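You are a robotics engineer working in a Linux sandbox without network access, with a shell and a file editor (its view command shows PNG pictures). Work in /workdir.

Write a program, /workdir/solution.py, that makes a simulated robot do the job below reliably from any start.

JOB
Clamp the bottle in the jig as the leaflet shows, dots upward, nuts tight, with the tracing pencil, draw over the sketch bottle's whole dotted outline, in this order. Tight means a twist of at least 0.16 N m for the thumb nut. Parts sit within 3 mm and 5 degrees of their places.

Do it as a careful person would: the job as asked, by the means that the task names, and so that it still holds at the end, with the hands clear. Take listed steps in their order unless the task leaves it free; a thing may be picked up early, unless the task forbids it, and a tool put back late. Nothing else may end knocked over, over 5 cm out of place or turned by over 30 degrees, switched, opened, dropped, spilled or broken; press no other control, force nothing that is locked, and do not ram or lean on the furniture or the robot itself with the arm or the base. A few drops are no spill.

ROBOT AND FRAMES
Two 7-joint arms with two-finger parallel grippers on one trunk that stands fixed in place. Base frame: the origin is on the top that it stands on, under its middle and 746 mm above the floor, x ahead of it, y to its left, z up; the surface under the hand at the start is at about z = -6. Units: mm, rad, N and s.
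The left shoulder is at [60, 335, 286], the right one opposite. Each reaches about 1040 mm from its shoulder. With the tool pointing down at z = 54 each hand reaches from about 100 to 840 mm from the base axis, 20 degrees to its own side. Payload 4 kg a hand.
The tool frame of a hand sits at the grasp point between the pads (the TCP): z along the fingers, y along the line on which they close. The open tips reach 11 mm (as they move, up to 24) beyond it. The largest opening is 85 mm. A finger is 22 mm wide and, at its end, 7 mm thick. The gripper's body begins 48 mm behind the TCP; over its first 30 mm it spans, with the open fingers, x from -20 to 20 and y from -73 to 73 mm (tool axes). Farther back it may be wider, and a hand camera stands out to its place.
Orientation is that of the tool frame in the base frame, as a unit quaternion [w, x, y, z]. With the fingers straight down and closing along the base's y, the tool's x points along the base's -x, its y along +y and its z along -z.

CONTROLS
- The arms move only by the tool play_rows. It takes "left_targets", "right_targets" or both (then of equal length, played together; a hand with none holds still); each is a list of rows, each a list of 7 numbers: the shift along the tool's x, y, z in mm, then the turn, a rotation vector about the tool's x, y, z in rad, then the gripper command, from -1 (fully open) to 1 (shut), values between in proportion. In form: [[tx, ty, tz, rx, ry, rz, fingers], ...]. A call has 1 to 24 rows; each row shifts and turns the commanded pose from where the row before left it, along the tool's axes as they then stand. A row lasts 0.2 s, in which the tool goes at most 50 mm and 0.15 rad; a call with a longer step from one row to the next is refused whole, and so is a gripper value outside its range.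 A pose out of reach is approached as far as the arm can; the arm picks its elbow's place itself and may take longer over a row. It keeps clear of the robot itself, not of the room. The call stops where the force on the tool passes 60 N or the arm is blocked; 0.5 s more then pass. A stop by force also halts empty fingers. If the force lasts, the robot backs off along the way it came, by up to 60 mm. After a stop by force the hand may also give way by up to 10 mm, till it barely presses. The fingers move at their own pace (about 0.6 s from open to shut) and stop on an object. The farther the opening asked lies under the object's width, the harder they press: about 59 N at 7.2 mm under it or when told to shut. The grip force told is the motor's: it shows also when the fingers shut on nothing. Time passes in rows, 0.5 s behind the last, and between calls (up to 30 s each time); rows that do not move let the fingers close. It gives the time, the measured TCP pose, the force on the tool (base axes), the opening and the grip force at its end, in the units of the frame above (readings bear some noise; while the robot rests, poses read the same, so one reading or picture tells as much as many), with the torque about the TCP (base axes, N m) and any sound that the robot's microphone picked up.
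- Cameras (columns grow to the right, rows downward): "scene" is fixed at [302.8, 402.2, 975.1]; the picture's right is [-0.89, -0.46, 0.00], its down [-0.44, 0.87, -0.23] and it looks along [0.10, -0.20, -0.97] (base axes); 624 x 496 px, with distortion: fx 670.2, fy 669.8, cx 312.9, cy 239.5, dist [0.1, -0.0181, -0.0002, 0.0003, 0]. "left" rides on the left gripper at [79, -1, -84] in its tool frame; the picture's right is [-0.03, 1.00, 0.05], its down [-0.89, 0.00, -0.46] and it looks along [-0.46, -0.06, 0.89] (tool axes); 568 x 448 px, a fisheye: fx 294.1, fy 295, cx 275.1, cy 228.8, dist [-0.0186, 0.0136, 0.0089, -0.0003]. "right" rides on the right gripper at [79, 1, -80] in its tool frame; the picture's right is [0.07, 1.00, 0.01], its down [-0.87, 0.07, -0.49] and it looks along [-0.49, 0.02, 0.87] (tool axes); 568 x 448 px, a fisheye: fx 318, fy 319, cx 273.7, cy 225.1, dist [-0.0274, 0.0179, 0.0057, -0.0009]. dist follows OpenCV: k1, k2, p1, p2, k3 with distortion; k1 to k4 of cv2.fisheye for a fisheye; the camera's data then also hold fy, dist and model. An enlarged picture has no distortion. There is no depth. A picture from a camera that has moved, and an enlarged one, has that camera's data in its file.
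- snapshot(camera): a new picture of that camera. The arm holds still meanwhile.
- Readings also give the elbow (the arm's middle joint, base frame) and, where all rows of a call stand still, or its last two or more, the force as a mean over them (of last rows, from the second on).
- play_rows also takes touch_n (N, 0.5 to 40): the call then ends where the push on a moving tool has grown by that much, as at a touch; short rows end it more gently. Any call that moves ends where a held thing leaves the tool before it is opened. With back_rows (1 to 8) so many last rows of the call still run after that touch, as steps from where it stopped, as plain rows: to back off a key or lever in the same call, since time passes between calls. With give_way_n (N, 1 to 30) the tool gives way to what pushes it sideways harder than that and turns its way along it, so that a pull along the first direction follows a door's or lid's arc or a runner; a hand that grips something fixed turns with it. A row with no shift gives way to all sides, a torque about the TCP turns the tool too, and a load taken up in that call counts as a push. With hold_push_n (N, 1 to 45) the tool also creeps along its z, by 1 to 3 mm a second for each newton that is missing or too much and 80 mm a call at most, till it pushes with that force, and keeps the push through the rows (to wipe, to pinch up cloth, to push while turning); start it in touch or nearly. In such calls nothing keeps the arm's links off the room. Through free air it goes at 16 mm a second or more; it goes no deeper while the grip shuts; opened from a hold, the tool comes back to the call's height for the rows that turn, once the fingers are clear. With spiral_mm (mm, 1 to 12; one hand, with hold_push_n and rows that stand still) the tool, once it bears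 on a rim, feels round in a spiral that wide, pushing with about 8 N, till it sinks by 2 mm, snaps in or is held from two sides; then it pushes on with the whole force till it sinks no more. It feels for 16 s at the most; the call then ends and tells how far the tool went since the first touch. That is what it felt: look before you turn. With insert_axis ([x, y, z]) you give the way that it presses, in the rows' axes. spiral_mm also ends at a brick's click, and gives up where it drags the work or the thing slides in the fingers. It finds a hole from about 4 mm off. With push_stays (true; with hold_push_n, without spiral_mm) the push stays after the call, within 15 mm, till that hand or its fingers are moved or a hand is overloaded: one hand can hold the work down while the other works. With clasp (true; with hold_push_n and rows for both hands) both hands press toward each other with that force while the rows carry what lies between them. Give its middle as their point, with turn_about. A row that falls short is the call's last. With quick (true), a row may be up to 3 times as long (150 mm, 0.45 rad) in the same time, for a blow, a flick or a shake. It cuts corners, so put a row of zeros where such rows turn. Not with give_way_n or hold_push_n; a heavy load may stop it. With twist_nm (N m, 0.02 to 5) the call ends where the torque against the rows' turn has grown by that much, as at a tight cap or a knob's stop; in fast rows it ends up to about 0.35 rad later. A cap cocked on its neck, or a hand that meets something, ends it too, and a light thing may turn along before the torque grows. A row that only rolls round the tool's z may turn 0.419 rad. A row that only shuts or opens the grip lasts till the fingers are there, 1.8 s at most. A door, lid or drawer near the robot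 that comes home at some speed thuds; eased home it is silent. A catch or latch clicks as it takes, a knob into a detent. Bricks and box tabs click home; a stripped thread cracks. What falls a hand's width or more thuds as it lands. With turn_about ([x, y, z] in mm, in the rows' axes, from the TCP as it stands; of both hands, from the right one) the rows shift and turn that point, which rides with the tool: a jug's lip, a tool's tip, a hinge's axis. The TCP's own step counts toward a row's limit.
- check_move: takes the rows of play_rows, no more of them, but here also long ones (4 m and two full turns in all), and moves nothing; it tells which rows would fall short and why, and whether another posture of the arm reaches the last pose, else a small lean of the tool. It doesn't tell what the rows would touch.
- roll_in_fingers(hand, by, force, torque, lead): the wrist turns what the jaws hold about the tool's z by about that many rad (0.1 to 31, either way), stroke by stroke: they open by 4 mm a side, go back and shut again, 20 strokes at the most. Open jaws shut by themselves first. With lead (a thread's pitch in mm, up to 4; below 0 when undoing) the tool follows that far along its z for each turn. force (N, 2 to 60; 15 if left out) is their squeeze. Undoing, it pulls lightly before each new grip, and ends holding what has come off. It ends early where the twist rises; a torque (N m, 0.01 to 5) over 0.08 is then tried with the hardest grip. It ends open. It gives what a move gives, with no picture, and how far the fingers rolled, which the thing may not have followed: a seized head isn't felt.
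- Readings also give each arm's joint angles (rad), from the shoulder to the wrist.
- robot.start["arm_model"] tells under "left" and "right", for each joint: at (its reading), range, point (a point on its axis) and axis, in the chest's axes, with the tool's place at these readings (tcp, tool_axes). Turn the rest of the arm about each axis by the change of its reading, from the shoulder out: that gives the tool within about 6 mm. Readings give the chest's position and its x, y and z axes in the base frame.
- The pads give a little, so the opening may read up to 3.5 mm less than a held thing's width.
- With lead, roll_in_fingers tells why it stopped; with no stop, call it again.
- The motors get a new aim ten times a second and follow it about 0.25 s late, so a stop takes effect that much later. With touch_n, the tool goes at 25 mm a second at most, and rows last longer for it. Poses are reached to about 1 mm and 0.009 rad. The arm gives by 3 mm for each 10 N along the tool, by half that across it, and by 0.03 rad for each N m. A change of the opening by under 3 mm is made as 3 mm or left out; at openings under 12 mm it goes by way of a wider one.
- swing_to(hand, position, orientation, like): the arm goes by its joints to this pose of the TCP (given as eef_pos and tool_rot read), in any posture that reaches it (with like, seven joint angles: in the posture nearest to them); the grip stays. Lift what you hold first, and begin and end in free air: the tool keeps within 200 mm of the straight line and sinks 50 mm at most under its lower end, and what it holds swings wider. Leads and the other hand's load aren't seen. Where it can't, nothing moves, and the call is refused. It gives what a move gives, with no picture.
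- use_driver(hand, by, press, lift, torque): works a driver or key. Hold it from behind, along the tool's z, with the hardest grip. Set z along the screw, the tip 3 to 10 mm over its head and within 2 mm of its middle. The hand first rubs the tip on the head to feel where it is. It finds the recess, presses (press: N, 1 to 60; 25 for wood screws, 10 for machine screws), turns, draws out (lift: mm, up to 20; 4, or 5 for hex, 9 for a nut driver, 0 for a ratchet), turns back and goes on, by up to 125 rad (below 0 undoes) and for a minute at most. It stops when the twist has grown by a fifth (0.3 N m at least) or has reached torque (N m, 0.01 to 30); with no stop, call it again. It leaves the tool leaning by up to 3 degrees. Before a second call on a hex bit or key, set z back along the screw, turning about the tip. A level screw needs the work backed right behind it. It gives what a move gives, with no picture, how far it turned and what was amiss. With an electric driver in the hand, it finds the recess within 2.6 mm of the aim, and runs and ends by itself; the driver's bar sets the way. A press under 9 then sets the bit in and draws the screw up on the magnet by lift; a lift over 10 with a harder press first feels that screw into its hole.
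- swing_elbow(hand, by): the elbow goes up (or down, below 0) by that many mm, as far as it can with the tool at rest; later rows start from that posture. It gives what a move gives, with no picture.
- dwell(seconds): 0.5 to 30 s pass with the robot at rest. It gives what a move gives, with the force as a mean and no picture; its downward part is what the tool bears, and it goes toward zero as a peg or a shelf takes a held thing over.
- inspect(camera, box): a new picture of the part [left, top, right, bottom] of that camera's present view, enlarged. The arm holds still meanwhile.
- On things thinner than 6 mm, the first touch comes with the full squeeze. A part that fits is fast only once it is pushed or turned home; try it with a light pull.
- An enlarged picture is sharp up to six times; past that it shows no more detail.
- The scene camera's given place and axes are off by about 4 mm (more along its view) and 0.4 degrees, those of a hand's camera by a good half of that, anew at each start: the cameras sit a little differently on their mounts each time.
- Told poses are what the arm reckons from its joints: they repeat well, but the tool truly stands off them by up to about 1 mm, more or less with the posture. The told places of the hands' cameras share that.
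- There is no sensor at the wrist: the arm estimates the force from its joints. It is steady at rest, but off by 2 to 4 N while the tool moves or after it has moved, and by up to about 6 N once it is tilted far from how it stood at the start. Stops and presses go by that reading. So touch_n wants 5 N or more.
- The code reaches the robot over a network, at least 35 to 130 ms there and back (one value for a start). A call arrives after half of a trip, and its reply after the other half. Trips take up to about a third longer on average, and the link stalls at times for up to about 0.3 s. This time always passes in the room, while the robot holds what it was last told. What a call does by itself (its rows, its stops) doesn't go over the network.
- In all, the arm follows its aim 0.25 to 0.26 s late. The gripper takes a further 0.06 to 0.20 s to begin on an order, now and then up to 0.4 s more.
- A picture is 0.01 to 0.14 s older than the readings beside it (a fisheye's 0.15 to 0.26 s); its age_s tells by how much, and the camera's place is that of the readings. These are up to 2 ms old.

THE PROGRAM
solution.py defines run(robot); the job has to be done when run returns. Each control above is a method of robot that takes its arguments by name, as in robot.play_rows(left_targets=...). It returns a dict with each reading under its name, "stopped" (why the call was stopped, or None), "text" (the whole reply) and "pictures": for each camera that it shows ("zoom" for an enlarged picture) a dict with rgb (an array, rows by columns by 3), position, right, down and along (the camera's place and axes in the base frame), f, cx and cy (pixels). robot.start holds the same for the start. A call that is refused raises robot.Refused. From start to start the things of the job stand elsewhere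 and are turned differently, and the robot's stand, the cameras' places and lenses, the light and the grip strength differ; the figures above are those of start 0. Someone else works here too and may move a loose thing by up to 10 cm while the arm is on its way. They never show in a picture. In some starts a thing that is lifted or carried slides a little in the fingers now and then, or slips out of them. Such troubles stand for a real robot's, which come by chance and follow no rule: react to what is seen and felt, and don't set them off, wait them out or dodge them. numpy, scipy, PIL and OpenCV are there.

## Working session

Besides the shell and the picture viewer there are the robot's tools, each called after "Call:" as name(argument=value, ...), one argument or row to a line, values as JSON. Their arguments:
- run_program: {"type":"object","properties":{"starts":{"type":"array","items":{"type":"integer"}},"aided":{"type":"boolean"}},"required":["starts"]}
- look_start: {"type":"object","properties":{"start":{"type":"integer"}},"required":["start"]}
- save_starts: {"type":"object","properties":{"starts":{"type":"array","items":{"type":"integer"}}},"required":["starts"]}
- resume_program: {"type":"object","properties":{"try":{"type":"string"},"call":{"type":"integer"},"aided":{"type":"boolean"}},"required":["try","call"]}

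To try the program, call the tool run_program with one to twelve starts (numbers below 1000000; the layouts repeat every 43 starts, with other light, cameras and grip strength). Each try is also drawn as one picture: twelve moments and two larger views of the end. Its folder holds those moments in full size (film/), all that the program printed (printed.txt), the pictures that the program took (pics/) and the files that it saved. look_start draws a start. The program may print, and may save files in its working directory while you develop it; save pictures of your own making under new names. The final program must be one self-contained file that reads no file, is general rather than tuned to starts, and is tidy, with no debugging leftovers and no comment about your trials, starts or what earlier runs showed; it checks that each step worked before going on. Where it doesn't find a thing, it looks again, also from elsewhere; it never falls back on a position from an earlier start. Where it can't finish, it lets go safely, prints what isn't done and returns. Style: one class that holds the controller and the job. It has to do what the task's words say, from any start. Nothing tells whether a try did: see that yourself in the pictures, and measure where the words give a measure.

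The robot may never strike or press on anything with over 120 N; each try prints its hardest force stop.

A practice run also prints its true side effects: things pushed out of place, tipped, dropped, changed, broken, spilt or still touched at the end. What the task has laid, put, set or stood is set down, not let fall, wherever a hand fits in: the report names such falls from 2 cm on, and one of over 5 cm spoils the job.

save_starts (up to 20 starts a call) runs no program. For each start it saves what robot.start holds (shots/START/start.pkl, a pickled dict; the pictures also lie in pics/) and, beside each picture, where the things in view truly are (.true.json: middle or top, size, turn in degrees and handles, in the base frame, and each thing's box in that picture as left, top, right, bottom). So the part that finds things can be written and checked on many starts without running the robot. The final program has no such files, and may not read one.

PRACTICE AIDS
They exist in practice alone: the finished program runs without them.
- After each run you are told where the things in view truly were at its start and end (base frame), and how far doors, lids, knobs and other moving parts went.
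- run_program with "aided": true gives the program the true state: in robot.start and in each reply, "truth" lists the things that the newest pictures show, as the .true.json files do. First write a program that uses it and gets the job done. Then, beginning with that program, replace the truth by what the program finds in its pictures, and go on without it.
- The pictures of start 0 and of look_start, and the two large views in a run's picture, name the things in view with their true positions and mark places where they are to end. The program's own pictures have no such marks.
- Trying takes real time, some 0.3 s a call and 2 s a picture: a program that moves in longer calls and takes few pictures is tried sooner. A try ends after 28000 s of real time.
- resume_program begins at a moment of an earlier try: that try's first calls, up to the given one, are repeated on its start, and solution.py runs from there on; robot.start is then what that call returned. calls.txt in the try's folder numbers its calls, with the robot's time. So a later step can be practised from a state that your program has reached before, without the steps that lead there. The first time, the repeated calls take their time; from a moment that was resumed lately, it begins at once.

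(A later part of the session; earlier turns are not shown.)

```bash
cd /workdir && cat src/j_draw.py src/k_steps.py src/z_run.py; cat dev/kin.py
```

```text
    # ------------------------------------------------------------ the bottle's dots

    def dots_view(self, hand):
        corners = on_bottle(np.array(list(itertools.product((-3, 64), (-28, 0, 28)))))
        view = self.enlarge(hand, carried(self.poses[BOTTLE], corners), 5)
        if view is None:
            raise Trouble("the bottle is out of sight")
        self.note("skin", view["file"])
        return view

    def study_bottle(self):
        """Measures the bottle in the jig, with its frame turned to the dots; gives their spots, or None if not all show."""
        for _ in range(3):
            self.poses[BOTTLE] = self.poses[JIG] @ shift(z=BOTTLE_IN_JIG)
            hand = self.look_down_on(carried(self.poses[BOTTLE], (25, 0, BELLY_RADIUS)))
            if self.watch(hand, JIG) and self.sight(hand, BOTTLE):
                break
        else:
            raise Trouble("the bottle isn't seen in the jig")
        skin = unrolled(self.dots_view(hand), self.poses[BOTTLE])
        self.keep_skin(skin)
        spots = blue_dots(skin)
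        dots = closed_loop(spots) if 5 < len(spots) < 120 else spots[:0]
        around = dots[:, 1].mean() if len(dots) > 5 else 2 * BELLY_RADIUS
        self.poses[BOTTLE] = self.poses[BOTTLE] @ turn(-around / BELLY_RADIUS * X)
        self.note("bottle", len(dots), self.bottle_offsets()[0].round(1), np.degrees(self.bottle_offsets()[1]).round(1))
        whole = len(dots) > 30 and norm(dots - np.roll(dots, 1, 0)).max() < 10
        return dots - [0, around] if whole else None

    def bottle_offsets(self):
        """How far the bottle lies short of the end stop, and how far its dots are turned from the top."""
        pose = inverse(self.poses[JIG]) @ self.poses[BOTTLE]
        return STOP_X - BOTTLE_BODY[-1][0] - pose[0, 3], rotation_vector(pose)[0]

    def align_bottle(self, short=1.2, askew=0.04):
        """Turns the dots up and slides the bottle to the end stop, unless it lies that well; gives the dots' spots."""
        for _ in range(14):
            dots = self.study_bottle()
            offset, roll = self.bottle_offsets()
            if dots is not None and offset < short and abs(roll) < askew:
                return dots
            short, askew = min(short + 0.3, 2.5), min(askew + 0.01, 0.075)
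            self.turn_bottle(offset + 1.2, -roll)
        raise Trouble("the bottle doesn't lie with its dots upward")

    def turn_bottle(self, slide, roll):
        around, first, options = self.kit_spheres(without=[JIG, *self.fitted]), level(self.poses[BOTTLE]), []
        for hand, (cost, grip, _), most in itertools.product(HANDS, SHAPES[BOTTLE]["grips"], (0.8, 0.4, 0.2)):
            last = first @ shift(x=slide) @ turn(np.clip(roll, -most, most) * X)
            if abs(grip[0, 3] - 12) < 5 and abs((last @ grip)[2, 1]) < 0.42:
                margin = min(self.approach_margin(hand, pose @ grip, 66, around, 60) for pose in (first, last))
                cost += 3 * (hand != self.busy) + 50 * max(0, abs(roll) - most) + 1000 * (margin < 0)
                options.append((margin - cost, hand, first @ grip, last @ grip))
        merit, hand, start, goal = max(options, key=lambda option: option[0])
        if merit < -500:
            raise Trouble("the bottle is out of reach")
        self.set_fingers(hand, 66)
        self.travel(hand, shift(z=60) @ start)
        if self.feel(hand, start) > 3:
            raise Trouble("something is in the way of the bottle")
        self.settle(hand, start)
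        self.set_fingers(hand, SHAPES[BOTTLE]["width"] - 3)
        self.move(hand, goal, 2, 0.04, pressing=True, touch_n=15)
        self.set_fingers(hand, 66)
        self.rise(hand, 60, 10)

    # ------------------------------------------------------------ drawing

    def tip(self, hand):
        """Where the pencil's tip is, in the bottle's frame."""
        return (inverse(self.poses[BOTTLE]) @ self.tool(hand) @ self.held[hand][1])[:3, 3]

    def tip_to(self, hand, point):
        """The tool pose that brings the pencil's tip to a point in the bottle's frame."""
        now = (self.aims[hand] @ self.held[hand][1])[:3, 3]
        return shift(*(carried(self.poses[BOTTLE], point) - now)) @ self.aims[hand]

    def find_tip(self, hand, point):
        """Holds the pencil before a point of the bottle, and notes how it has swivelled in the fingers."""
        in_hand, eye = self.held[hand][1], self.mounts[hand][:3, 3]
        self.move(hand, self.tip_to(hand, point) @ shift(*18 * unit(eye - in_hand[:3, 3])), 15)
        self.rest()
        self.check_hold(hand)
        view = self.enlarge(hand, (self.tool(hand) @ in_hand)[:3, 3], 11)
        pixel = lead_tip(view, view["tool"] @ in_hand)
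        self.note("tip", view["file"], pixel)
        if pixel is None:
            raise Trouble("the pencil's tip isn't seen")
        pivot = carried(in_hand, PENCIL_PIVOT * Z)
        axes = pivot - eye - np.outer(np.arange(140, 210, 0.1), sight_lines(view, pixel) @ view["tool"][:3, :3])
        swivel = np.cross(in_hand[:3, 2], unit(axes[np.abs(norm(axes) - PENCIL_PIVOT).argmin()]))
        self.held[hand] = PENCIL, nudged(in_hand, shift(*pivot), np.append(0 * Z, swivel))

    def register(self, hand, dots):
        """Finds from pictures where the dots and the pencil's tip are; gives how far off they were."""
        bottle, tip = self.poses[BOTTLE], self.held[hand][1][:3, 3]
        ends = on_bottle(np.array([(dots[:, 0].min(), 0), (dots[:, 0].max(), 0)]))
        self.find_tip(hand, ends[(carried(bottle, ends) @ self.aims[hand][:3, 0]).argmin()])
        pose = follow_dots(self.dots_view(hand), bottle, dots)
        if pose is None:
            raise Trouble("the dots aren't where they were")
        self.poses[BOTTLE] = pose
        change = carried(pose - bottle, ends) - self.aims[hand][:3, :3] @ (self.held[hand][1][:3, 3] - tip)
        self.note("register", change.ravel(), self.held[hand][1][:3, 3], np.multiply(self.bottle_offsets(), [1, 57.3]))
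        return norm(change[:, :2]).max()

    def touch_down(self, hand, spot, height):
        """Lowers the pencil onto a spot, from a height that covers all doubt; gives the force read in the air.

        The touch also tells how far the tip is from the camera.
        """
        outward = outward_at(spot)
        self.move(hand, self.tip_to(hand, on_bottle(spot) + (height + 3) * outward), 15)
        self.move(hand, self.tip_to(hand, on_bottle(spot) + height * outward))
        up, forces = self.poses[BOTTLE][:3, :3] @ outward, [self.force(hand)]
        for _ in range(int(5 * height + 8)):
            self.move(hand, shift(*-0.4 * up) @ self.aims[hand], pressing=True)
            self.check_hold(hand)
            forces.append(self.force(hand))
            idle = np.median(forces[-10:-2] or forces[:1], axis=0)
            if min((forces[-2:] - idle) @ up) > 1.6:
                self.note("touch", np.round(forces @ up, 1), skin_height(self.tip(hand)).round(1))
                sight = unit((self.held[hand][1] - self.mounts[hand])[:3, 3])
                deeper = skin_height(self.tip(hand)) / -(up @ self.aims[hand][:3, :3] @ sight)
                self.held[hand] = PENCIL, shift(*deeper * sight) @ self.held[hand][1]
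                return idle
        raise Trouble("the pencil doesn't touch the bottle")

    def trace(self, hand, path, idle, wanted):
        """Draws along a path of close spots, beginning in touch; gives the spots that the tip was pressed along.

        The arm is springy and the tip drags behind its aim, so each step pulls the tip toward a spot a little ahead.
        """
        bottle = self.poses[BOTTLE]
        axis = (inverse(bottle) @ self.aims[hand] @ self.held[hand][1])[:3, 2]
        give = SIDE_GIVE * np.eye(3) + (END_GIVE - SIDE_GIVE) * np.outer(axis, axis)
        at, push, drag, felt, drawn = 0, 0.8 * wanted, 0.6 * wanted, [wanted], [np.zeros((0, 2))]
        for _ in range(len(path) // 3):
            tip = self.tip(hand)
            at += norm(path[at:at + 30] - spot_under(tip)).argmin()
            if at >= len(path) - 9:
                self.note("trace", np.round(felt, 1))
                return np.vstack(drawn)
            outward = outward_at(path[at + 8])
            goal = on_bottle(path[at + 8]) + skin_height(tip) * outward
            onward = unit(goal - tip)
            stopped = self.move(hand, self.tip_to(hand, goal + give @ (drag * onward - push * outward)), 1.2, pressing=True)
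            felt.append((self.force(hand) - idle) @ bottle[:3, :3] @ outward)
            if stopped or felt[-1] > 15 or norm(self.tip(hand) - on_bottle(path[at + 8])) > 6:
                break
            if np.mean(felt[-2:]) > 1:
                drawn.append(np.linspace(spot_under(tip), spot_under(self.tip(hand)), 10))
            push = np.clip(push + 0.35 * np.clip(wanted - felt[-1], -3, 3), 0, 9)
            drag = np.clip(drag + 0.4 * (goal - self.tip(hand)) @ onward / SIDE_GIVE, 0, 8)
        self.note("trace", np.round(felt, 1))
        raise Trouble("the pencil doesn't follow the outline")

    def trace_outline(self, hand, dots):
        """Goes over the outline twice, and again where a stroke may have missed it.

        On the bottle's sides the round tip bears with its inner flank, so the strokes are spread a little.
        """
        loop = evenly(dots, 0.25)
        blank = np.ones(len(loop), bool)
        self.register(hand, dots)
        self.touch_down(hand, loop[loop[:, 0].argmin()], 6)
        self.rise(hand, 6)
        for count, stroke in enumerate(downhill_strokes(loop) * 5):
            if count < 8 or blank[stroke[10:-16]].any():
                spread = [1, 1.02 + 0.04 * (count // 4 % 2)]
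                idle = self.touch_down(hand, loop[stroke[0]], 2.0)
                drawn = self.trace(hand, loop[stroke] * spread, idle, PENCIL_PUSH + (count >= 8)) / spread
                self.note("miss", np.percentile(cdist(drawn, loop).min(1), [50, 90, 100]))
                self.rise(hand, 16)
                if self.register(hand, dots) < 1.6:
                    blank &= cdist(loop, drawn).min(1, initial=np.inf) > 1.5
                self.note("blank", blank.sum())
        if blank.any():
            raise Trouble("a part of the outline isn't drawn over")

    def plan_pencil(self):
        """The best way to draw with the pencil, and to take it for that."""
        best = dict(merit=-np.inf)
        for hand in [self.holder(PENCIL)] if self.holder(PENCIL) else HANDS:
            plan = self.plan_seat(PENCIL, hands=[hand])
            if plan["merit"] > best["merit"]:
                drawing = self.plan_drawing(hand, plan["grip"])
                best = max(best, {**plan, **drawing, "merit": plan["merit"] + drawing["merit"] - 30}, key=lambda option: option["merit"])
        return best

    def draw(self):
        """Traces the dotted outline with the pencil, while the other hand keeps the bottle from rolling."""
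        self.put_pencil_back()
        dots = self.align_bottle()
        plan = self.fetch(PENCIL, self.plan_pencil)
        hand = plan["hand"]
        self.note("draw", hand, plan["merit"], plan["poses"][0][:3, 2], plan["holds"][0][:3, 2], plan["holds"][0][:3, 3])
        self.make_way(other(hand), swept(self.arms[hand], [self.poses[JIG] @ pose for pose in plan["poses"]]))
        self.travel(hand, self.poses[JIG] @ plan["poses"][-1])
        if not self.watch(hand, JIG):
            raise Trouble("the jig has moved")
        with self.holding_down(other(hand), plan["holds"]):
            try:
                self.trace_outline(hand, dots)
            finally:
                self.rise(hand, 15, 8)
                self.move(hand, self.poses[JIG] @ plan["poses"][-1], 10)

    def put_pencil_back(self):
        """Stands the pencil in its block, wherever it is."""
        for _ in range(8):
            if PENCIL in self.lost:
                self.search(PENCIL)
            if self.riders(PENCIL):
                return
            hand, plan = self.holder(PENCIL), self.plan_relay(PENCIL)
            if "hand" not in plan:
                break
            if not hand:
                self.take(PENCIL, plan)
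                continue
            seat = inverse(self.poses[PENCIL_BLOCK]) @ plan["place"] @ plan["grip"]
            self.travel(hand, within_reach(self.arms[hand], shift(z=65) @ self.poses[PENCIL_BLOCK] @ seat))
            if self.watch(hand, PENCIL_BLOCK):
                goal = self.poses[PENCIL_BLOCK] @ seat
                self.feel(hand, shift(z=39) @ goal, 6)
                self.settle(hand, shift(z=39) @ goal)
                if self.feel(hand, goal, 6) < 14:
                    self.let_go(hand, 85)
                    self.watch(hand, PENCIL)
                else:
                    self.rise(hand, 45)
                    self.fit_in_hand(hand, 0)
        raise Trouble("the pencil doesn't go into its block")

    # ------------------------------------------------------------ the whole job

    def recover(self):
        """After trouble, notes what has left the fingers and gets both hands up into free air."""
        self.rest(1.5)
        for hand in HANDS:
            with suppress(Trouble):
                self.check_hold(hand)
            self.aims[hand] = self.tool(hand)
            low = self.table + 150 - self.aims[hand][2, 3]
            if low > 0:
                self.rise(hand, low, 8)

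    def attempt(self, step, tries=8):
        """Carries a step out, trying other ways after trouble; gives the last trouble if none worked."""
        self.spoilt.clear()
        for _ in range(tries):
            try:
                step()
                return None
            except (Trouble, self.robot.Refused) as trouble:
                reason = str(trouble)
                self.note("TROUBLE", reason)
            if self.busy:
                self.spoilt.append((self.busy, self.last_goal))
            self.recover()
        return reason

    def steps(self):
        yield "finding the kit", self.survey
        for name in (BELLY_CHOCK, NECK_CHOCK, BOTTLE, BAR, *NUTS):
            yield f"fitting the {name}", partial(self.mount, name)
            if name == BOTTLE:
                yield "turning the dots upward", self.align_bottle
        for name in NUTS:
            yield f"tightening the {name}", partial(self.screw, name)
        yield "tracing the outline", self.draw
        yield "putting the pencil back", self.put_pencil_back
        yield "checking the bottle", partial(self.align_bottle, 2.5, 0.07)

    def put_away(self):
        """Sets down whatever the hands hold."""
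        for hand, (name, _) in list(self.held.items()):
            if name == PENCIL and len(self.spoilt) < 2:
                self.put_pencil_back()
                continue
            pose = resting(name, rotation_vector(self.tool(hand) @ self.held[hand][1]))
            places = [flat_pose(*spot, self.table, yaw) @ pose for spot in self.free_spots(name) for yaw in np.arange(8) * np.pi / 4]
            plan = self.plan(name, None, [], places)
            if "hand" in plan:
                self.set_down(hand, plan["place"])

    def stand_clear(self):
        for hand in HANDS:
            if self.tool(hand)[2, 3] < self.table + 220:
                self.travel(hand, within_reach(self.arms[hand], at_height(self.aims[hand], self.table + 240)))

    def run(self):
        steps = list(self.steps())
        for index, (_, step) in enumerate(steps):
            reason = self.attempt(step)
            if reason:
                self.attempt(self.put_away)
                print(f"Stopped, as {reason}. Not done: " + ", ".join(title for title, _ in steps[index:]) + ".")
                break
        else:
            print("The bottle is clamped, its outline is traced and the pencil is back in its block.")
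        self.attempt(self.stand_clear, 2)


def run(robot):
    SketchingJob(robot).run()
from offplan import *
import traceback
class Kin:
    """kinematic stand-in"""
    class Refused(Exception):pass
    def __init__(s,i):s.start=pickle.load(open(f'/workdir/shots/{i}/start.pkl','rb'));s.r={k:v for k,v in s.start.items() if k!='pictures'};s.r['stopped']=None;s.t=0;s.worst=(99,None)
    def play_rows(s,left_targets=None,right_targets=None,**kw):
        h='left' if left_targets else 'right';rows=left_targets or right_targets;j=s.j;T=j.aims[h];s.t+=.5+.2*len(rows)
        for r in rows:
            assert norm(np.array(r[:3]))<50.01 and norm(np.array(r[3:6]))<.1501
            T=T@shift(*r[:3])@turn(r[3:6]);p=posture(j.arms[h],T)
            if p['spare']<0 or abs(p['roll'])>j.arms[h]['limits'][6]:j.log.append('REACH(%s %s)'%(j.step[:5]+j.step[-16:],'far' if p['spare']<0 else 'roll'))
            c=clearance(j.arms[h],T,j.opening(h),np.vstack([j.trunk,j.other_arm(h)]))
            if c<s.worst[0]:s.worst=(round(c),j.step[:12],'trunk' if clearance(j.arms[h],T,j.opening(h),j.trunk)==c else 'arm','>'.join(f.name for f in traceback.extract_stack()[-7:-3]))
        s.r=dict(s.r);s.r[h+'_eef_pos']=T[:3,3];s.r[h+'_tool_rot']=np.roll(Rotation.from_matrix(T[:3,:3]).as_quat(),1);s.r[h+'_elbow']=p['elbow'];s.r[h+'_joint angles']=[0]*6+[p['roll']]
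        o=(1-r[6])*42.5;near=[j.held[h][0]] if h in j.held else [n for n,P in j.poses.items() if 'grips' in SHAPES[n] and min(norm((P@g)[:3,3]-T[:3,3]) for _,g,_ in SHAPES[n]['grips']+turning_grips(n,P))<8]
        s.r[h+'_opening']=max([o]+[np.ptp(carried(j.held[h][1] if h in j.held else inverse(T)@j.poses[n],SHAPES[n]['skin'])[:,1]) for n in near]);return s.r
    def dwell(s,seconds):s.t+=seconds;return s.r
    def check_move(s,**k):return {'text':'ok'}
    def swing_elbow(s,hand,by):
        s.r=dict(s.r);s.r[hand+'_elbow']=posture(s.j.arms[hand],s.j.tool(hand))['elbow'];return s.r
class Blind(SketchingJob):
    def note(s,*a):
        if a[0] in('relay','shift'):s.log.append('%s %s %.0f'%a[:3])
        if a[0]=='TROUBLE':s.log.append(f'[{s.step[:5]+s.step[-16:]}: {a[1][-24:]}]');s.dump()
        if a[0]=='screw':s.info.append('%s%.0f/%d/%s'%(a[1][0],a[2],a[3],'B' if a[4][2]>80 else 'P'))
        if a[0]=='draw':s.info.append('%s%.0f'%(a[1][0],a[2]))
    def sight(s,*a,**k):return True
    def fit_in_hand(s,h,l=0):pass
    def survey(s):pass
    def search(s,n):s.lost.pop(n)
    def nut_height(s,h,n):return 0
    def tighten(s,h,n,a):s.move(h,s.poses[JIG]@a[-1])
    def trace_outline(s,h,*a):
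        for p in DRAWING_BOUNDS[:4]:s.move(h,s.tip_to(h,np.subtract(p,[0,0,60.5])))
    def align_bottle(s,*a):
        s.poses[BOTTLE]=s.poses[JIG]@shift(z=60.5);s.look_down_on(carried(s.poses[BOTTLE],(25,0,26)));s.turn_bottle(1,.09)
    def holding_down(s,h,H):s.last=h,s.poses[JIG]@H[0];return super().holding_down(h,H)
    def dump(s):
        if sum(l[0]=='[' for l in s.log)==1:pickle.dump({k:v for k,v in vars(s).items() if k!='robot'},open(s.file,'wb'))
    def travel(s,h,g):s.last=h,g;super().travel(h,g)
def one(a):
    i,seed=a;t=time.time();R=Kin(i);j=R.j=Blind(R);j.reading=R.r;j.log=[];j.info=[];set_truth(j,lay.truth(i));rng=np.random.default_rng(seed*100+i)
    if LEAFLET not in j.poses:j.poses[LEAFLET]=LEAF17
    if seed:
        for n in rng.permutation([JIG,JIG,BELLY_CHOCK,NECK_CHOCK,BAR,*NUTS,BOTTLE,PENCIL])[:3]:
            grp={BOTTLE:[BOTTLE,REST],PENCIL:[PENCIL,PENCIL_BLOCK]}.get(n,[n])
            if any(g not in j.poses for g in grp):continue
            for _ in range(30):
                D=shift(*unit(rng.normal(size=2))*rng.uniform(30,100));S=j.kit_spheres(grp);S=S[S[:,2]<150]
                P=np.vstack([carried(D@j.poses[g],SHAPES[g]['skin']) for g in grp])
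                if (cKDTree(P[:,:2]).query(S[:,:2])[0]-S[:,3]).min()>15 and norm(j.poses[JIG][:2,3]-(D@j.poses[n])[:2,3])>110*(n!=JIG):
                    for g in grp:j.poses[g]=D@j.poses[g]
                    break
    j.file=f'/tmp/fail{i}_{seed}.pkl'
    for n in KIT:
        if n not in j.poses:j.poses[n]=flat_pose(*j.free_spots(n)[-1],j.table,0)@stances(n,0)[0][0];j.move_record(n,j.poses[n])
    if seed>=100:
        n=KIT[1+(i+seed)%6];S=[s for s,_ in stances(n,1)[::2]];F=j.free_spots(n);k=rng.integers(len(S));j.log.append(f'upset {n} {k}')
        j.poses[n]=flat_pose(*F[rng.integers(len(F))],j.table,rng.uniform(0,7))@S[k]
    for j.step,step in j.steps():
        if j.attempt(step):j.log.append('FAIL');break
    log=[l+'*%d'%j.log.count(l)*(j.log.count(l)>1) for l in dict.fromkeys(j.log)]
    return f'{i}/{seed} sim {R.t:.0f} cpu {time.time()-t:.0f} {" ".join(j.info)} worst {R.worst if R.worst[0]<-8 else R.worst[0]} '+' '.join(log[:4]+log[4:][-1:]),bool(log) or R.worst[0]<3
LEAF17=pickle.load(open('/workdir/dev/leaf17.pkl','rb'))
if __name__=='__main__':
    from multiprocessing import Pool
    seed=int(sys.argv[1]);ids=list(map(int,sys.argv[2:]))
    with Pool(2) as p:
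        for s,bad in p.imap(one,[(i,seed) for i in ids or range(43)]):
            if 1:print(s,flush=True)
```

```bash
cd /workdir && cat /tmp/kin0.txt | cut -c1-260; cat dev/x_job.py dev/exp_head.py; cat dev/offplan.py | head -50; cat dev/top.py
```

```text
0/0 sim 422 cpu 17 r27/9/B r27/9/B l10 worst (-14, 'tracing the ', 'arm', 'draw>travel>travel>drive') [tracicing the outline: ar way for the left hand] [putti the pencil back: ar way for the left hand]*8 FAIL
1/0 sim 477 cpu 40 r23/9/B r23/9/B l2 worst -6 REACH(fitti the belly chock roll)*2
2/0 sim 515 cpu 25 l-2/5/P r23/9/B r3 worst (-15, 'tracing the ', 'arm', 'attempt>draw>trace_outline>move') 
3/0 sim 473 cpu 19 l23/9/B l27/9/B l9 worst (-11, 'tightening t', 'arm', 'screw>__exit__>holding_down>move') [tracicing the outline: ar way for the left hand]
4/0 sim 188 cpu 37  worst 31 relay first thumb nut -inf*8 [fitti first thumb nut: no room]*8 FAIL
5/0 sim 494 cpu 20 l27/9/B l21/9/B r4 worst (-17, 'tightening t', 'arm', 'worker>one>attempt>screw') relay clamp bar -7 relay clamp bar 5 [fitting the clamp bar: ar way for the left hand] relay clamp bar -1
6/0 sim 473 cpu 31 r26/9/B r20/9/B l10 worst -7 REACH(fittihe sketch bottle roll)*11
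7/0 sim 467 cpu 17 r22/9/B l12/9/B l-5 worst 6 
8/0 sim 413 cpu 15 r23/9/B r20/9/B r4 worst -2 
9/0 sim 464 cpu 22 r22/9/B r27/9/B r4 worst (-11, 'tightening t', 'arm', 'screw>__exit__>holding_down>move') 
10/0 sim 432 cpu 18 r28/9/B r23/9/B r4 worst 0 [fitti the belly chock: r way for the right hand]
11/0 sim 427 cpu 11 r19/9/B l21/9/B l-3 worst -8 
12/0 sim 457 cpu 13 r-12/3/B r25/9/B l2 worst (-18, 'tightening t', 'arm', 'one>attempt>screw>move') 
13/0 sim 494 cpu 19 l28/9/B l27/9/B r12 worst 4 relay clamp bar 3 relay clamp bar 30 [fitting the clamp bar: r way for the right hand]
14/0 sim 462 cpu 13 r28/9/B r28/9/B r16 worst 2 
15/0 sim 324 cpu 10 r-17/5/P worst 0 [tightsecond thumb nut: urn the second thumb nut]*8 FAIL
16/0 sim 463 cpu 20 r28/9/B r28/9/B r12 worst 2 
17/0 sim 559 cpu 57 l22/9/B r18/9/B r4 worst -1 relay clamp bar 16 relay clamp bar 30 [fittisecond thumb nut: ar way for the left hand] [tracicing the outline: r way for the right hand]*4 [putti the pencil back: r way for the right hand]
18/0 sim 465 cpu 20 l28/9/B l28/9/B l16 worst -6 
19/0 sim 466 cpu 16 r23/9/B r18/9/B r-30 worst 3 
20/0 sim 534 cpu 24 l24/9/B l16/9/B r28/9/B r28/9/B l9 worst 0 [fitti the belly chock: ar way for the left hand] [tight first thumb nut: e jig can't be held down]*2
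21/0 sim 488 cpu 20 r23/9/B r23/9/B l5 worst -6 [fitti the belly chock: r way for the right hand]
22/0 sim 392 cpu 10 r9/9/B r28/9/B r16 worst 2 
23/0 sim 501 cpu 21 l17/9/B l23/9/B l9 worst 6 [fitting the clamp bar: r way for the right hand]*3
24/0 sim 446 cpu 20 l27/9/B l28/9/B r7 worst -5 
25/0 sim 463 cpu 16 l24/9/B r28/9/B r4 worst -2 
26/0 sim 461 cpu 16 l18/9/B l23/9/B l9 worst 6 
27/0 sim 420 cpu 12 l27/9/B l12/5/B r12 worst (-11, 'tightening t', 'arm', 'attempt>screw>tighten>move') 
28/0 sim 434 cpu 11 r13/5/B r28/9/B l7 worst (-11, 'tightening t', 'arm', 'screw>__enter__>holding_down>move') 
29/0 sim 460 cpu 25 r18/9/B r21/9/B l23/9/B l-4 worst -6 REACH(fittig the neck chock roll) [tightsecond thumb nut: e jig can't be held down] [tracicing the outline: r way for the right hand]
30/0 sim 710 cpu 57 l-12/3/B r6/9/B r4 r-7 r-19 l-6 worst -5 [tracicing the outline: e jig can't be held down]*3
31/0 sim 305 cpu 18 r-25/5/P worst -1 [fittihe sketch bottle: ar way for the left hand] [fitting the clamp bar: r way for the right hand]*3 [tightsecond thumb nut: urn the second thumb nut]*8 FAIL
32/0 sim 494 cpu 29 l22/9/B r25/9/B r4 worst -6 [fitti the belly chock: r way for the right hand]
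33/0 sim 438 cpu 21 l27/9/B l27/9/B r12 worst (-11, 'tightening t', 'arm', 'screw>__enter__>holding_down>move') 
34/0 sim 443 cpu 11 l23/9/B l23/9/B r7 worst 6 [fitti the belly chock: ar way for the left hand]
35/0 sim 429 cpu 21 r28/9/B r28/9/B l16 worst 2 [fitti first thumb nut: ar way for the left hand]
36/0 sim 452 cpu 18 l28/9/B r-5/5/P l11 worst 0 
37/0 sim 436 cpu 21 l26/9/B r28/9/B r28/9/B r16 worst (-11, 'tightening t', 'arm', 'screw>__exit__>holding_down>move') [tight first thumb nut: e jig can't be held down]
38/0 sim 429 cpu 25 r21/9/B r26/9/B r-1 worst 6 
39/0 sim 482 cpu 16 r7/9/B r27/9/B l13 worst -1 
40/0 sim 482 cpu 21 r23/9/B r17/9/B l-1 worst -5 
41/0 sim 535 cpu 33 l23/9/B l23/9/B l-1 r2 worst 7 [tracicing the outline: e jig can't be held down]
42/0 sim 462 cpu 22 l23/9/B l23/9/B l9 worst 6 
class Job(Noted):
    def steps(s):
        for title,step in super().steps():
            def go(title=title,step=step):
                s.note('STEP',title,round(s.reading['time']))
                if not s.spoilt and title in('fitting the belly chock','tightening the first thumb nut','tracing the outline'):save_state(s,title[:3]+'.pkl')
                step()
            yield title,go
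def run(robot):
    import traceback
    robot=Spy(robot);j=Job(robot)
    try:j.run()
    except Exception:r=traceback.format_exc();robot.note('CRASH',r);print('CRASH',r[-100:])
    save_state(j,'end.pkl')


import sys, pickle
sys.path.insert(0, '/workdir/dev')
from spy import Spy
np.set_printoptions(precision=2, suppress=True, linewidth=200)
import lay
def layout_of(start):
    tr=start['truth']
    def key(t):return (t['name'],round(t['centre'][0]),round(t['centre'][1]))
    def score(i):
        T=lay.truth(i);return sum(any(t['name']==u['name'] and abs(np.subtract(t['centre'][:2],u['centre'][:2])).max()<3 for u in T) for t in tr)
    return max(range(43),key=score)
def true_pose(t):
    x,y,z=t['centre'];a=np.radians(t['yaw']);n=t['name'];f=t['foot_top_z'][0]
    if n=='sketch bottle':return flat_pose(x,y,z,a-np.pi/2)
    if n in('belly chock','neck chock','clamp bar'):return flat_pose(x,y,f,a+np.pi/2)
    return flat_pose(x,y,f,a)
def set_truth(j,T):
    nuts=list(NUTS)
    for t in T:
        n=t['name'];P=true_pose(t)
        if n=='thumb nut':
            if nuts:j.poses[nuts.pop(0)]=P
        elif n=='sketching leaflet':j.poses[LEAFLET]=P@shift(0,-t['size'][1]/2)
        elif n in SHAPES and n!=REST:j.poses[n]=P
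    if BOTTLE in j.poses:j.poses[REST]=j.poses[BOTTLE]
    if PENCIL in j.poses:j.poses.setdefault(PENCIL_BLOCK,j.poses[PENCIL]@shift(z=-12))
    j.table=j.poses[JIG][2,3]
def resumed(cls,robot,run):
    st=pickle.load(open(f'/workdir/runs/{run}','rb'));j=cls.__new__(cls);now=robot.start
    robot.start=st.pop('start');x=st.pop('x');vars(j).update(st);j.robot=robot;j.rest()
    j.aims={h:j.tool(h) for h in HANDS};return j,x
def save_state(j,name,x=None):
    j.rest();j.robot.note('saved',name);pickle.dump({k:v for k,v in vars(j).items() if k not in('robot',)}|{'start':j.robot.start,'x':x},open(name,'wb'))
class Noted(SketchingJob):
    def note(s,*a):s.robot.note(*a)
    def keep_skin(s,skin):
        s.nskin=getattr(s,'nskin',0)+1;cv2.imwrite(f'skin{s.nskin}.png',(skin[...,::-1]*200).clip(0,255).astype(np.uint8))
class Aided(Noted):
    def search(s,name):
        s.rest(2);s.robot.snapshot(camera='scene');T=list(s.robot.truth);s.robot.snapshot(camera=s.busy);T+=s.robot.truth
        c=[true_pose(t) for t in T if t['name'] in name];s.note('search',name,len(c))
        s.move_record(name,min(c,key=lambda P:norm(P[:3,3]-s.poses[name][:3,3])))
import sys,pickle,time;sys.path.insert(0,'/workdir/dev')
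from vz import *
G=lib();globals().update(G)
np.set_printoptions(precision=2,suppress=True,linewidth=200)
import lay
exec(open('/workdir/dev/exp_head.py').read().split('import lay')[1])
class Fake:
    def __init__(s,i):s.start=pickle.load(open(f'/workdir/shots/{i}/start.pkl','rb'))
def job(i):
    j=SketchingJob(Fake(i));j.reading=dict(j.reading);set_truth(j,lay.truth(i));return j
def put(j,h,T):
    j.aims[h]=T;p=posture(j.arms[h],T);j.reading[h+'_eef_pos']=T[:3,3];j.reading[h+'_tool_rot']=np.roll(Rotation.from_matrix(T[:3,:3]).as_quat(),1)
    j.reading[h+'_elbow']=p['elbow'];j.reading[h+'_joint angles']=[0]*6+[p['roll']]
if __name__=='__main__':
  for i in map(int,sys.argv[1:]) if sys.argv[1:] else range(43):
    t=time.time();j=job(i);out=[]
    for h in HANDS:
        H=j.choose_home(h);out.append('stay' if H is j.aims[h] else '%4.1f'%yaw_of(H));put(j,h,H)
    for n in(BELLY_CHOCK,NECK_CHOCK,BOTTLE,BAR,*NUTS,PENCIL):
        if n not in j.poses:out.append('   ???  ');continue
        p=j.plan(n,j.poses[n],*j.seats(n))
        if 'hand' not in p:out.append('  NONE  ');j.poses[n]=j.seats(n)[0][0]
        else:
            out.append('%s%3.0f/%.1f'%(p['hand'][0].upper() if p['gape']>10 else p['hand'][0],p['merit'],np.arccos(min(1,-p['grip'][2,2]))));j.poses[n]=p['place'];j.busy=p['hand']
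        j.fitted.append(n)
    print('%2d'%i,*out,'%.0fs'%(time.time()-t))
from kin import *
# top.py seed layouts : top view of failures
def draw(i,seed):
    msg=one((i,seed))[0];print(msg)
    j=Blind.__new__(Blind);vars(j).update(pickle.load(open(f'/tmp/fail{i}_{seed}.pkl','rb')));j.robot=Kin(i)
    im=np.full((400,560,3),255,np.uint8);P=lambda p:(int(280-p[1]*.35),int(290-p[0]*.35))
    for s in j.kit_spheres():cv2.circle(im,P(s),int(s[3]*.35),(120,120,120))
    h,g=j.last;arm=j.arms[h]
    for S,c in((j.other_arm(h),(255,0,0)),(swept(arm,[j.aims[h]]),(0,170,0)),(swept(arm,[g]),(0,0,255))):
        for s in S[::2]:cv2.circle(im,P(s),int(s[3]*.35),c)
    for _,p in j.waiting_places(other(h)):cv2.circle(im,P(p[:3,3]),2,(255,0,255),-1)
    print('  goal: trunk %.0f kit %.0f arm %.0f'%tuple(clearance(arm,g,j.opening(h),S) for S in(j.trunk,j.kit_spheres()[len(j.trunk):],j.other_arm(h))),'alone',bool(j.route(h,g,True)))
    cv2.putText(im,f'{i} {j.step}',(5,15),0,.5,(0,0,0));return im
from multiprocessing import Pool
with Pool(2) as p:mont(p.starmap(draw,[(int(i),int(sys.argv[1])) for i in sys.argv[2:]]),3,480)
```

```bash
cd /workdir && grep -n -E "identify|try|TROUBLE|relay" runs/037_start229/printed.txt | cut -c1-170 | sed -n 18,75p; grep -E "identify|try" runs/037_start218/printed.txt | cut -c1-170 | tail -22
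```

```text
(no output)
```

```bash
cd /workdir/dev && cat notes.sh s.sh; ./notes.sh 037_start229 | grep -E "identify|try|TROUBLE|relay|look" | cut -c1-170 | sed -n 18,90p; echo; ./notes.sh 037_start218 | grep -E "identify|try"  | cut -c1-170 | tail -22
```

```text
#!/bin/sh
# notes.sh RUN [exclude-regex] [width]
python3 /workdir/dev/show.py $1 -n | sed 's/  */ /g; s/ # / /; s/\[ /[/g' | grep -v "${2:-zzzz}" | cut -c1-${3:-200}
#!/bin/sh
python3 /workdir/dev/show.py "$@" | sed 's/  */ /g; s/ # / /; s/\[ /[/g; s/play_r //; s/seconds=//; s/stopped in row//'
21 try belly chock 0.96 432 [299.96 244.85 -4.57] [-0. -0. 1.] pics/022_zoom.png
22 try belly chock 0.0 356 [482.74 144.48 -9.28] [0. 0. 1.] pics/024_zoom.png
22 identify belly chock 0.96
23 try first thumb nut 0.94 151 [513.34 -46.04 -6. ] [-0. 0. 1.] pics/025_zoom.png
24 try first thumb nut 0.97 151 [459.42 -60.94 -6. ] [-0. 0. 1.] pics/026_zoom.png
24 identify first thumb nut 0.97
25 try second thumb nut 0.94 151 [513.38 -46.02 -6. ] [-0. 0. 1.] pics/027_zoom.png
25 identify second thumb nut 0.94
28 look left [235.31 134.41 -6. ] pics/030_left.png
31 try jig base 0.91 674 [414.88 69.48 -4.03] [-0. -0. 1.] pics/033_zoom.png
32 try jig base 0.18 743 [237.86 39.4 -7.53] [0. 0. 1.] pics/035_zoom.png
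32 try jig base 0.17 683 [238.11 49.78 -2.97] [-0. -0. 1.] pics/035_zoom.png
32 identify jig base 0.91
33 try sketch bottle 0.95 248 [125.19 9.14 33.51] [-0. 0. 1.] pics/036_zoom.png
34 try sketch bottle 0.25 242 [128.02 43.58 32.09] [0. 0. 1.] pics/037_zoom.png
35 try sketch bottle 0.19 270 [187.42 68.59 32.62] [0. 0. 1.] pics/038_zoom.png
35 identify sketch bottle 0.95
36 try tracing pencil 0.81 246 [238.04 -15.52 6. ] [0. -0. 1.] pics/039_zoom.png
36 identify tracing pencil 0.81
112 TROUBLE the neck chock slipped out of the fingers
123 look right [439.23 203.83 -6.24] pics/145_right.png
124 try neck chock 0.14 373 [612.61 46.29 57.95] [-1. -0. 0.] pics/146_zoom.png
124 try neck chock 0.11 373 [620.04 39.8 37.04] [-1. 0. 0.] pics/146_zoom.png
125 try neck chock 0.16 308 [517.87 16.22 61.05] [-1. 0. -0.] pics/147_zoom.png
125 try neck chock 0.13 368 [617.74 16.71 54.18] [0. 0. -1.] pics/146_zoom.png
126 try neck chock 0.42 39 [397.51 115.54 80.8 ] [-0.84 0.19 0.5 ] pics/148_zoom.png
126 try neck chock 0.11 87 [366.69 109.92 97.13] [-0.85 0.18 -0.49] pics/148_zoom.png
126 try neck chock 0.72 58 [361.47 116.39 96.48] [-0.84 -0.21 -0.49] pics/148_zoom.png
126 try neck chock 0.15 100 [398.94 125.2 77.44] [-0.85 -0.21 0.49] pics/148_zoom.png
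127 try neck chock 0.37 95 [397.26 123.38 93.04] [-0.84 0.38 -0.39] pics/150_zoom.png
128 try neck chock 0.04 358 [480.06 154.58 51.05] [0. -0.38 -0.93] pics/151_zoom.png
128 try neck chock 0.33 85 [380.73 124.24 81.72] [-0.82 -0.34 0.46] pics/148_zoom.png
128 try neck chock 0.18 97 [394.12 116.84 86.37] [-0.84 0.49 -0.21] pics/150_zoom.png
128 try neck chock 0.32 80 [352.86 101. 97.81] [-0.82 0.35 -0.45] pics/148_zoom.png
129 try neck chock 0.13 281 [456.25 153.64 36.49] [-0.21 0.91 0.37] pics/152_zoom.png
129 try neck chock 0.17 330 [400.83 137.22 53. ] [-0.84 -0.54 0.02] pics/152_zoom.png
129 try neck chock 0.13 381 [500.7 151.11 55.08] [-0.84 0.18 0.52] pics/151_zoom.png
129 try neck chock 0.13 172 [384.26 147.49 67.16] [-0.49 -0.82 0.29] pics/148_zoom.png
129 try neck chock 0.0 0 [343.88 103.27 99.38] [-0.68 -0. -0.73] pics/148_zoom.png
129 try neck chock 0.04 112 [372.13 119.55 41.17] [-0.26 0.01 -0.97] pics/150_zoom.png
129 try neck chock 0.24 99 [359.81 121.72 91.41] [-0.68 -0.68 -0.29] pics/148_zoom.png
129 try neck chock 0.14 76 [384.03 125.2 53.09] [-0.83 -0.19 0.52] pics/148_zoom.png
129 try neck chock 0.22 55 [358.26 123.75 31.36] [-0.68 -0.53 0.51] pics/148_zoom.png
129 try neck chock 0.12 114 [389.15 138.73 78.04] [-0.69 -0.68 0.26] pics/148_zoom.png
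129 try neck chock 0.05 334 [480.98 132.16 -6.65] [0.01 -0.34 0.94] pics/151_zoom.png
129 try neck chock 0.06 338 [491.82 149.67 49.31] [-0.43 0.25 -0.87] pics/151_zoom.png
129 identify neck chock 0.72
129 relay neck chock -13.245329243931302 [0. 0. 1. 200. 220. -6.24]
130 TROUBLE there is no clear way for the left hand
131 relay neck chock -40.2453292439313 [0. 0. 1. 200. 220. -6.24]
132 TROUBLE there is no clear way for the left hand
133 relay neck chock -70.24532924393131 [0. 0. 1. 200. 220. -6.24]
134 TROUBLE there is no clear way for the left hand
135 relay neck chock -100.24532924393131 [0. 0. 1. 200. 220. -6.24]
136 TROUBLE there is no clear way for the left hand
137 relay neck chock -130.2453292439313 [0. 0. 1. 200. 220. -6.24]
138 TROUBLE there is no clear way for the left hand
139 relay neck chock -160.2453292439313 [0. 0. 1. 200. 220. -6.24]
140 TROUBLE there is no clear way for the left hand
141 relay neck chock -190.2453292439313 [0. 0. 1. 200. 220. -6.24]
142 TROUBLE there is no clear way for the left hand

24 try first thumb nut 0.75 152 [387.24 -126.79 -6. ] [-0. -0. 1.] pics/027_zoom.png
24 identify first thumb nut 0.75
24 identify second thumb nut 0.0
34 try sketch bottle 0.47 213 [-90.98 97.99 32.91] [-0. 0. 1.] pics/039_zoom.png
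34 identify sketch bottle 0.47
35 try belly chock 0.93 432 [102.02 -78.65 -10.01] [-0. -0. 1.] pics/040_zoom.png
36 try belly chock 0.02 393 [78.01 -4.7 -2.91] [0. -0. 1.] pics/041_zoom.png
36 identify belly chock 0.93
37 try second thumb nut 0.78 150 [318.21 100.36 -6. ] [-0. -0. 1.] pics/042_zoom.png
37 identify second thumb nut 0.78
42 try sketch bottle 0.95 289 [163.43 -558.34 31.68] [0. 0. 1.] pics/048_zoom.png
42 try sketch bottle 0.13 289 [164.52 -559.25 30.95] [0. -0. 1.] pics/048_zoom.png
43 try sketch bottle 0.33 288 [129.71 -540.88 31.11] [-0. -0. 1.] pics/049_zoom.png
43 identify sketch bottle 0.95
342 try second thumb nut 0.78 136 [301.85 -10.84 -10.3 ] [0. 0. 1.] pics/383_zoom.png
342 try second thumb nut 0.8 136 [301.86 -10.84 -10.3 ] [0. 0. 1.] pics/383_zoom.png
342 try second thumb nut 0.9 158 [301.34 -10.8 3.7 ] [0. -0. -1.] pics/383_zoom.png
342 try second thumb nut 0.45 167 [305.78 -13.85 0.6 ] [-1. -0. -0.] pics/383_zoom.png
343 try second thumb nut 0.0 7 [301.63 -231.18 21.5 ] [-1. 0. 0.] pics/384_zoom.png
343 try second thumb nut 0.76 15 [290.38 -231.16 23.7 ] [0. 0. -1.] pics/384_zoom.png
343 try second thumb nut 0.0 6 [291.88 -225.06 9.7 ] [0. 0. 1.] pics/384_zoom.png
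343 identify second thumb nut 0.9
```

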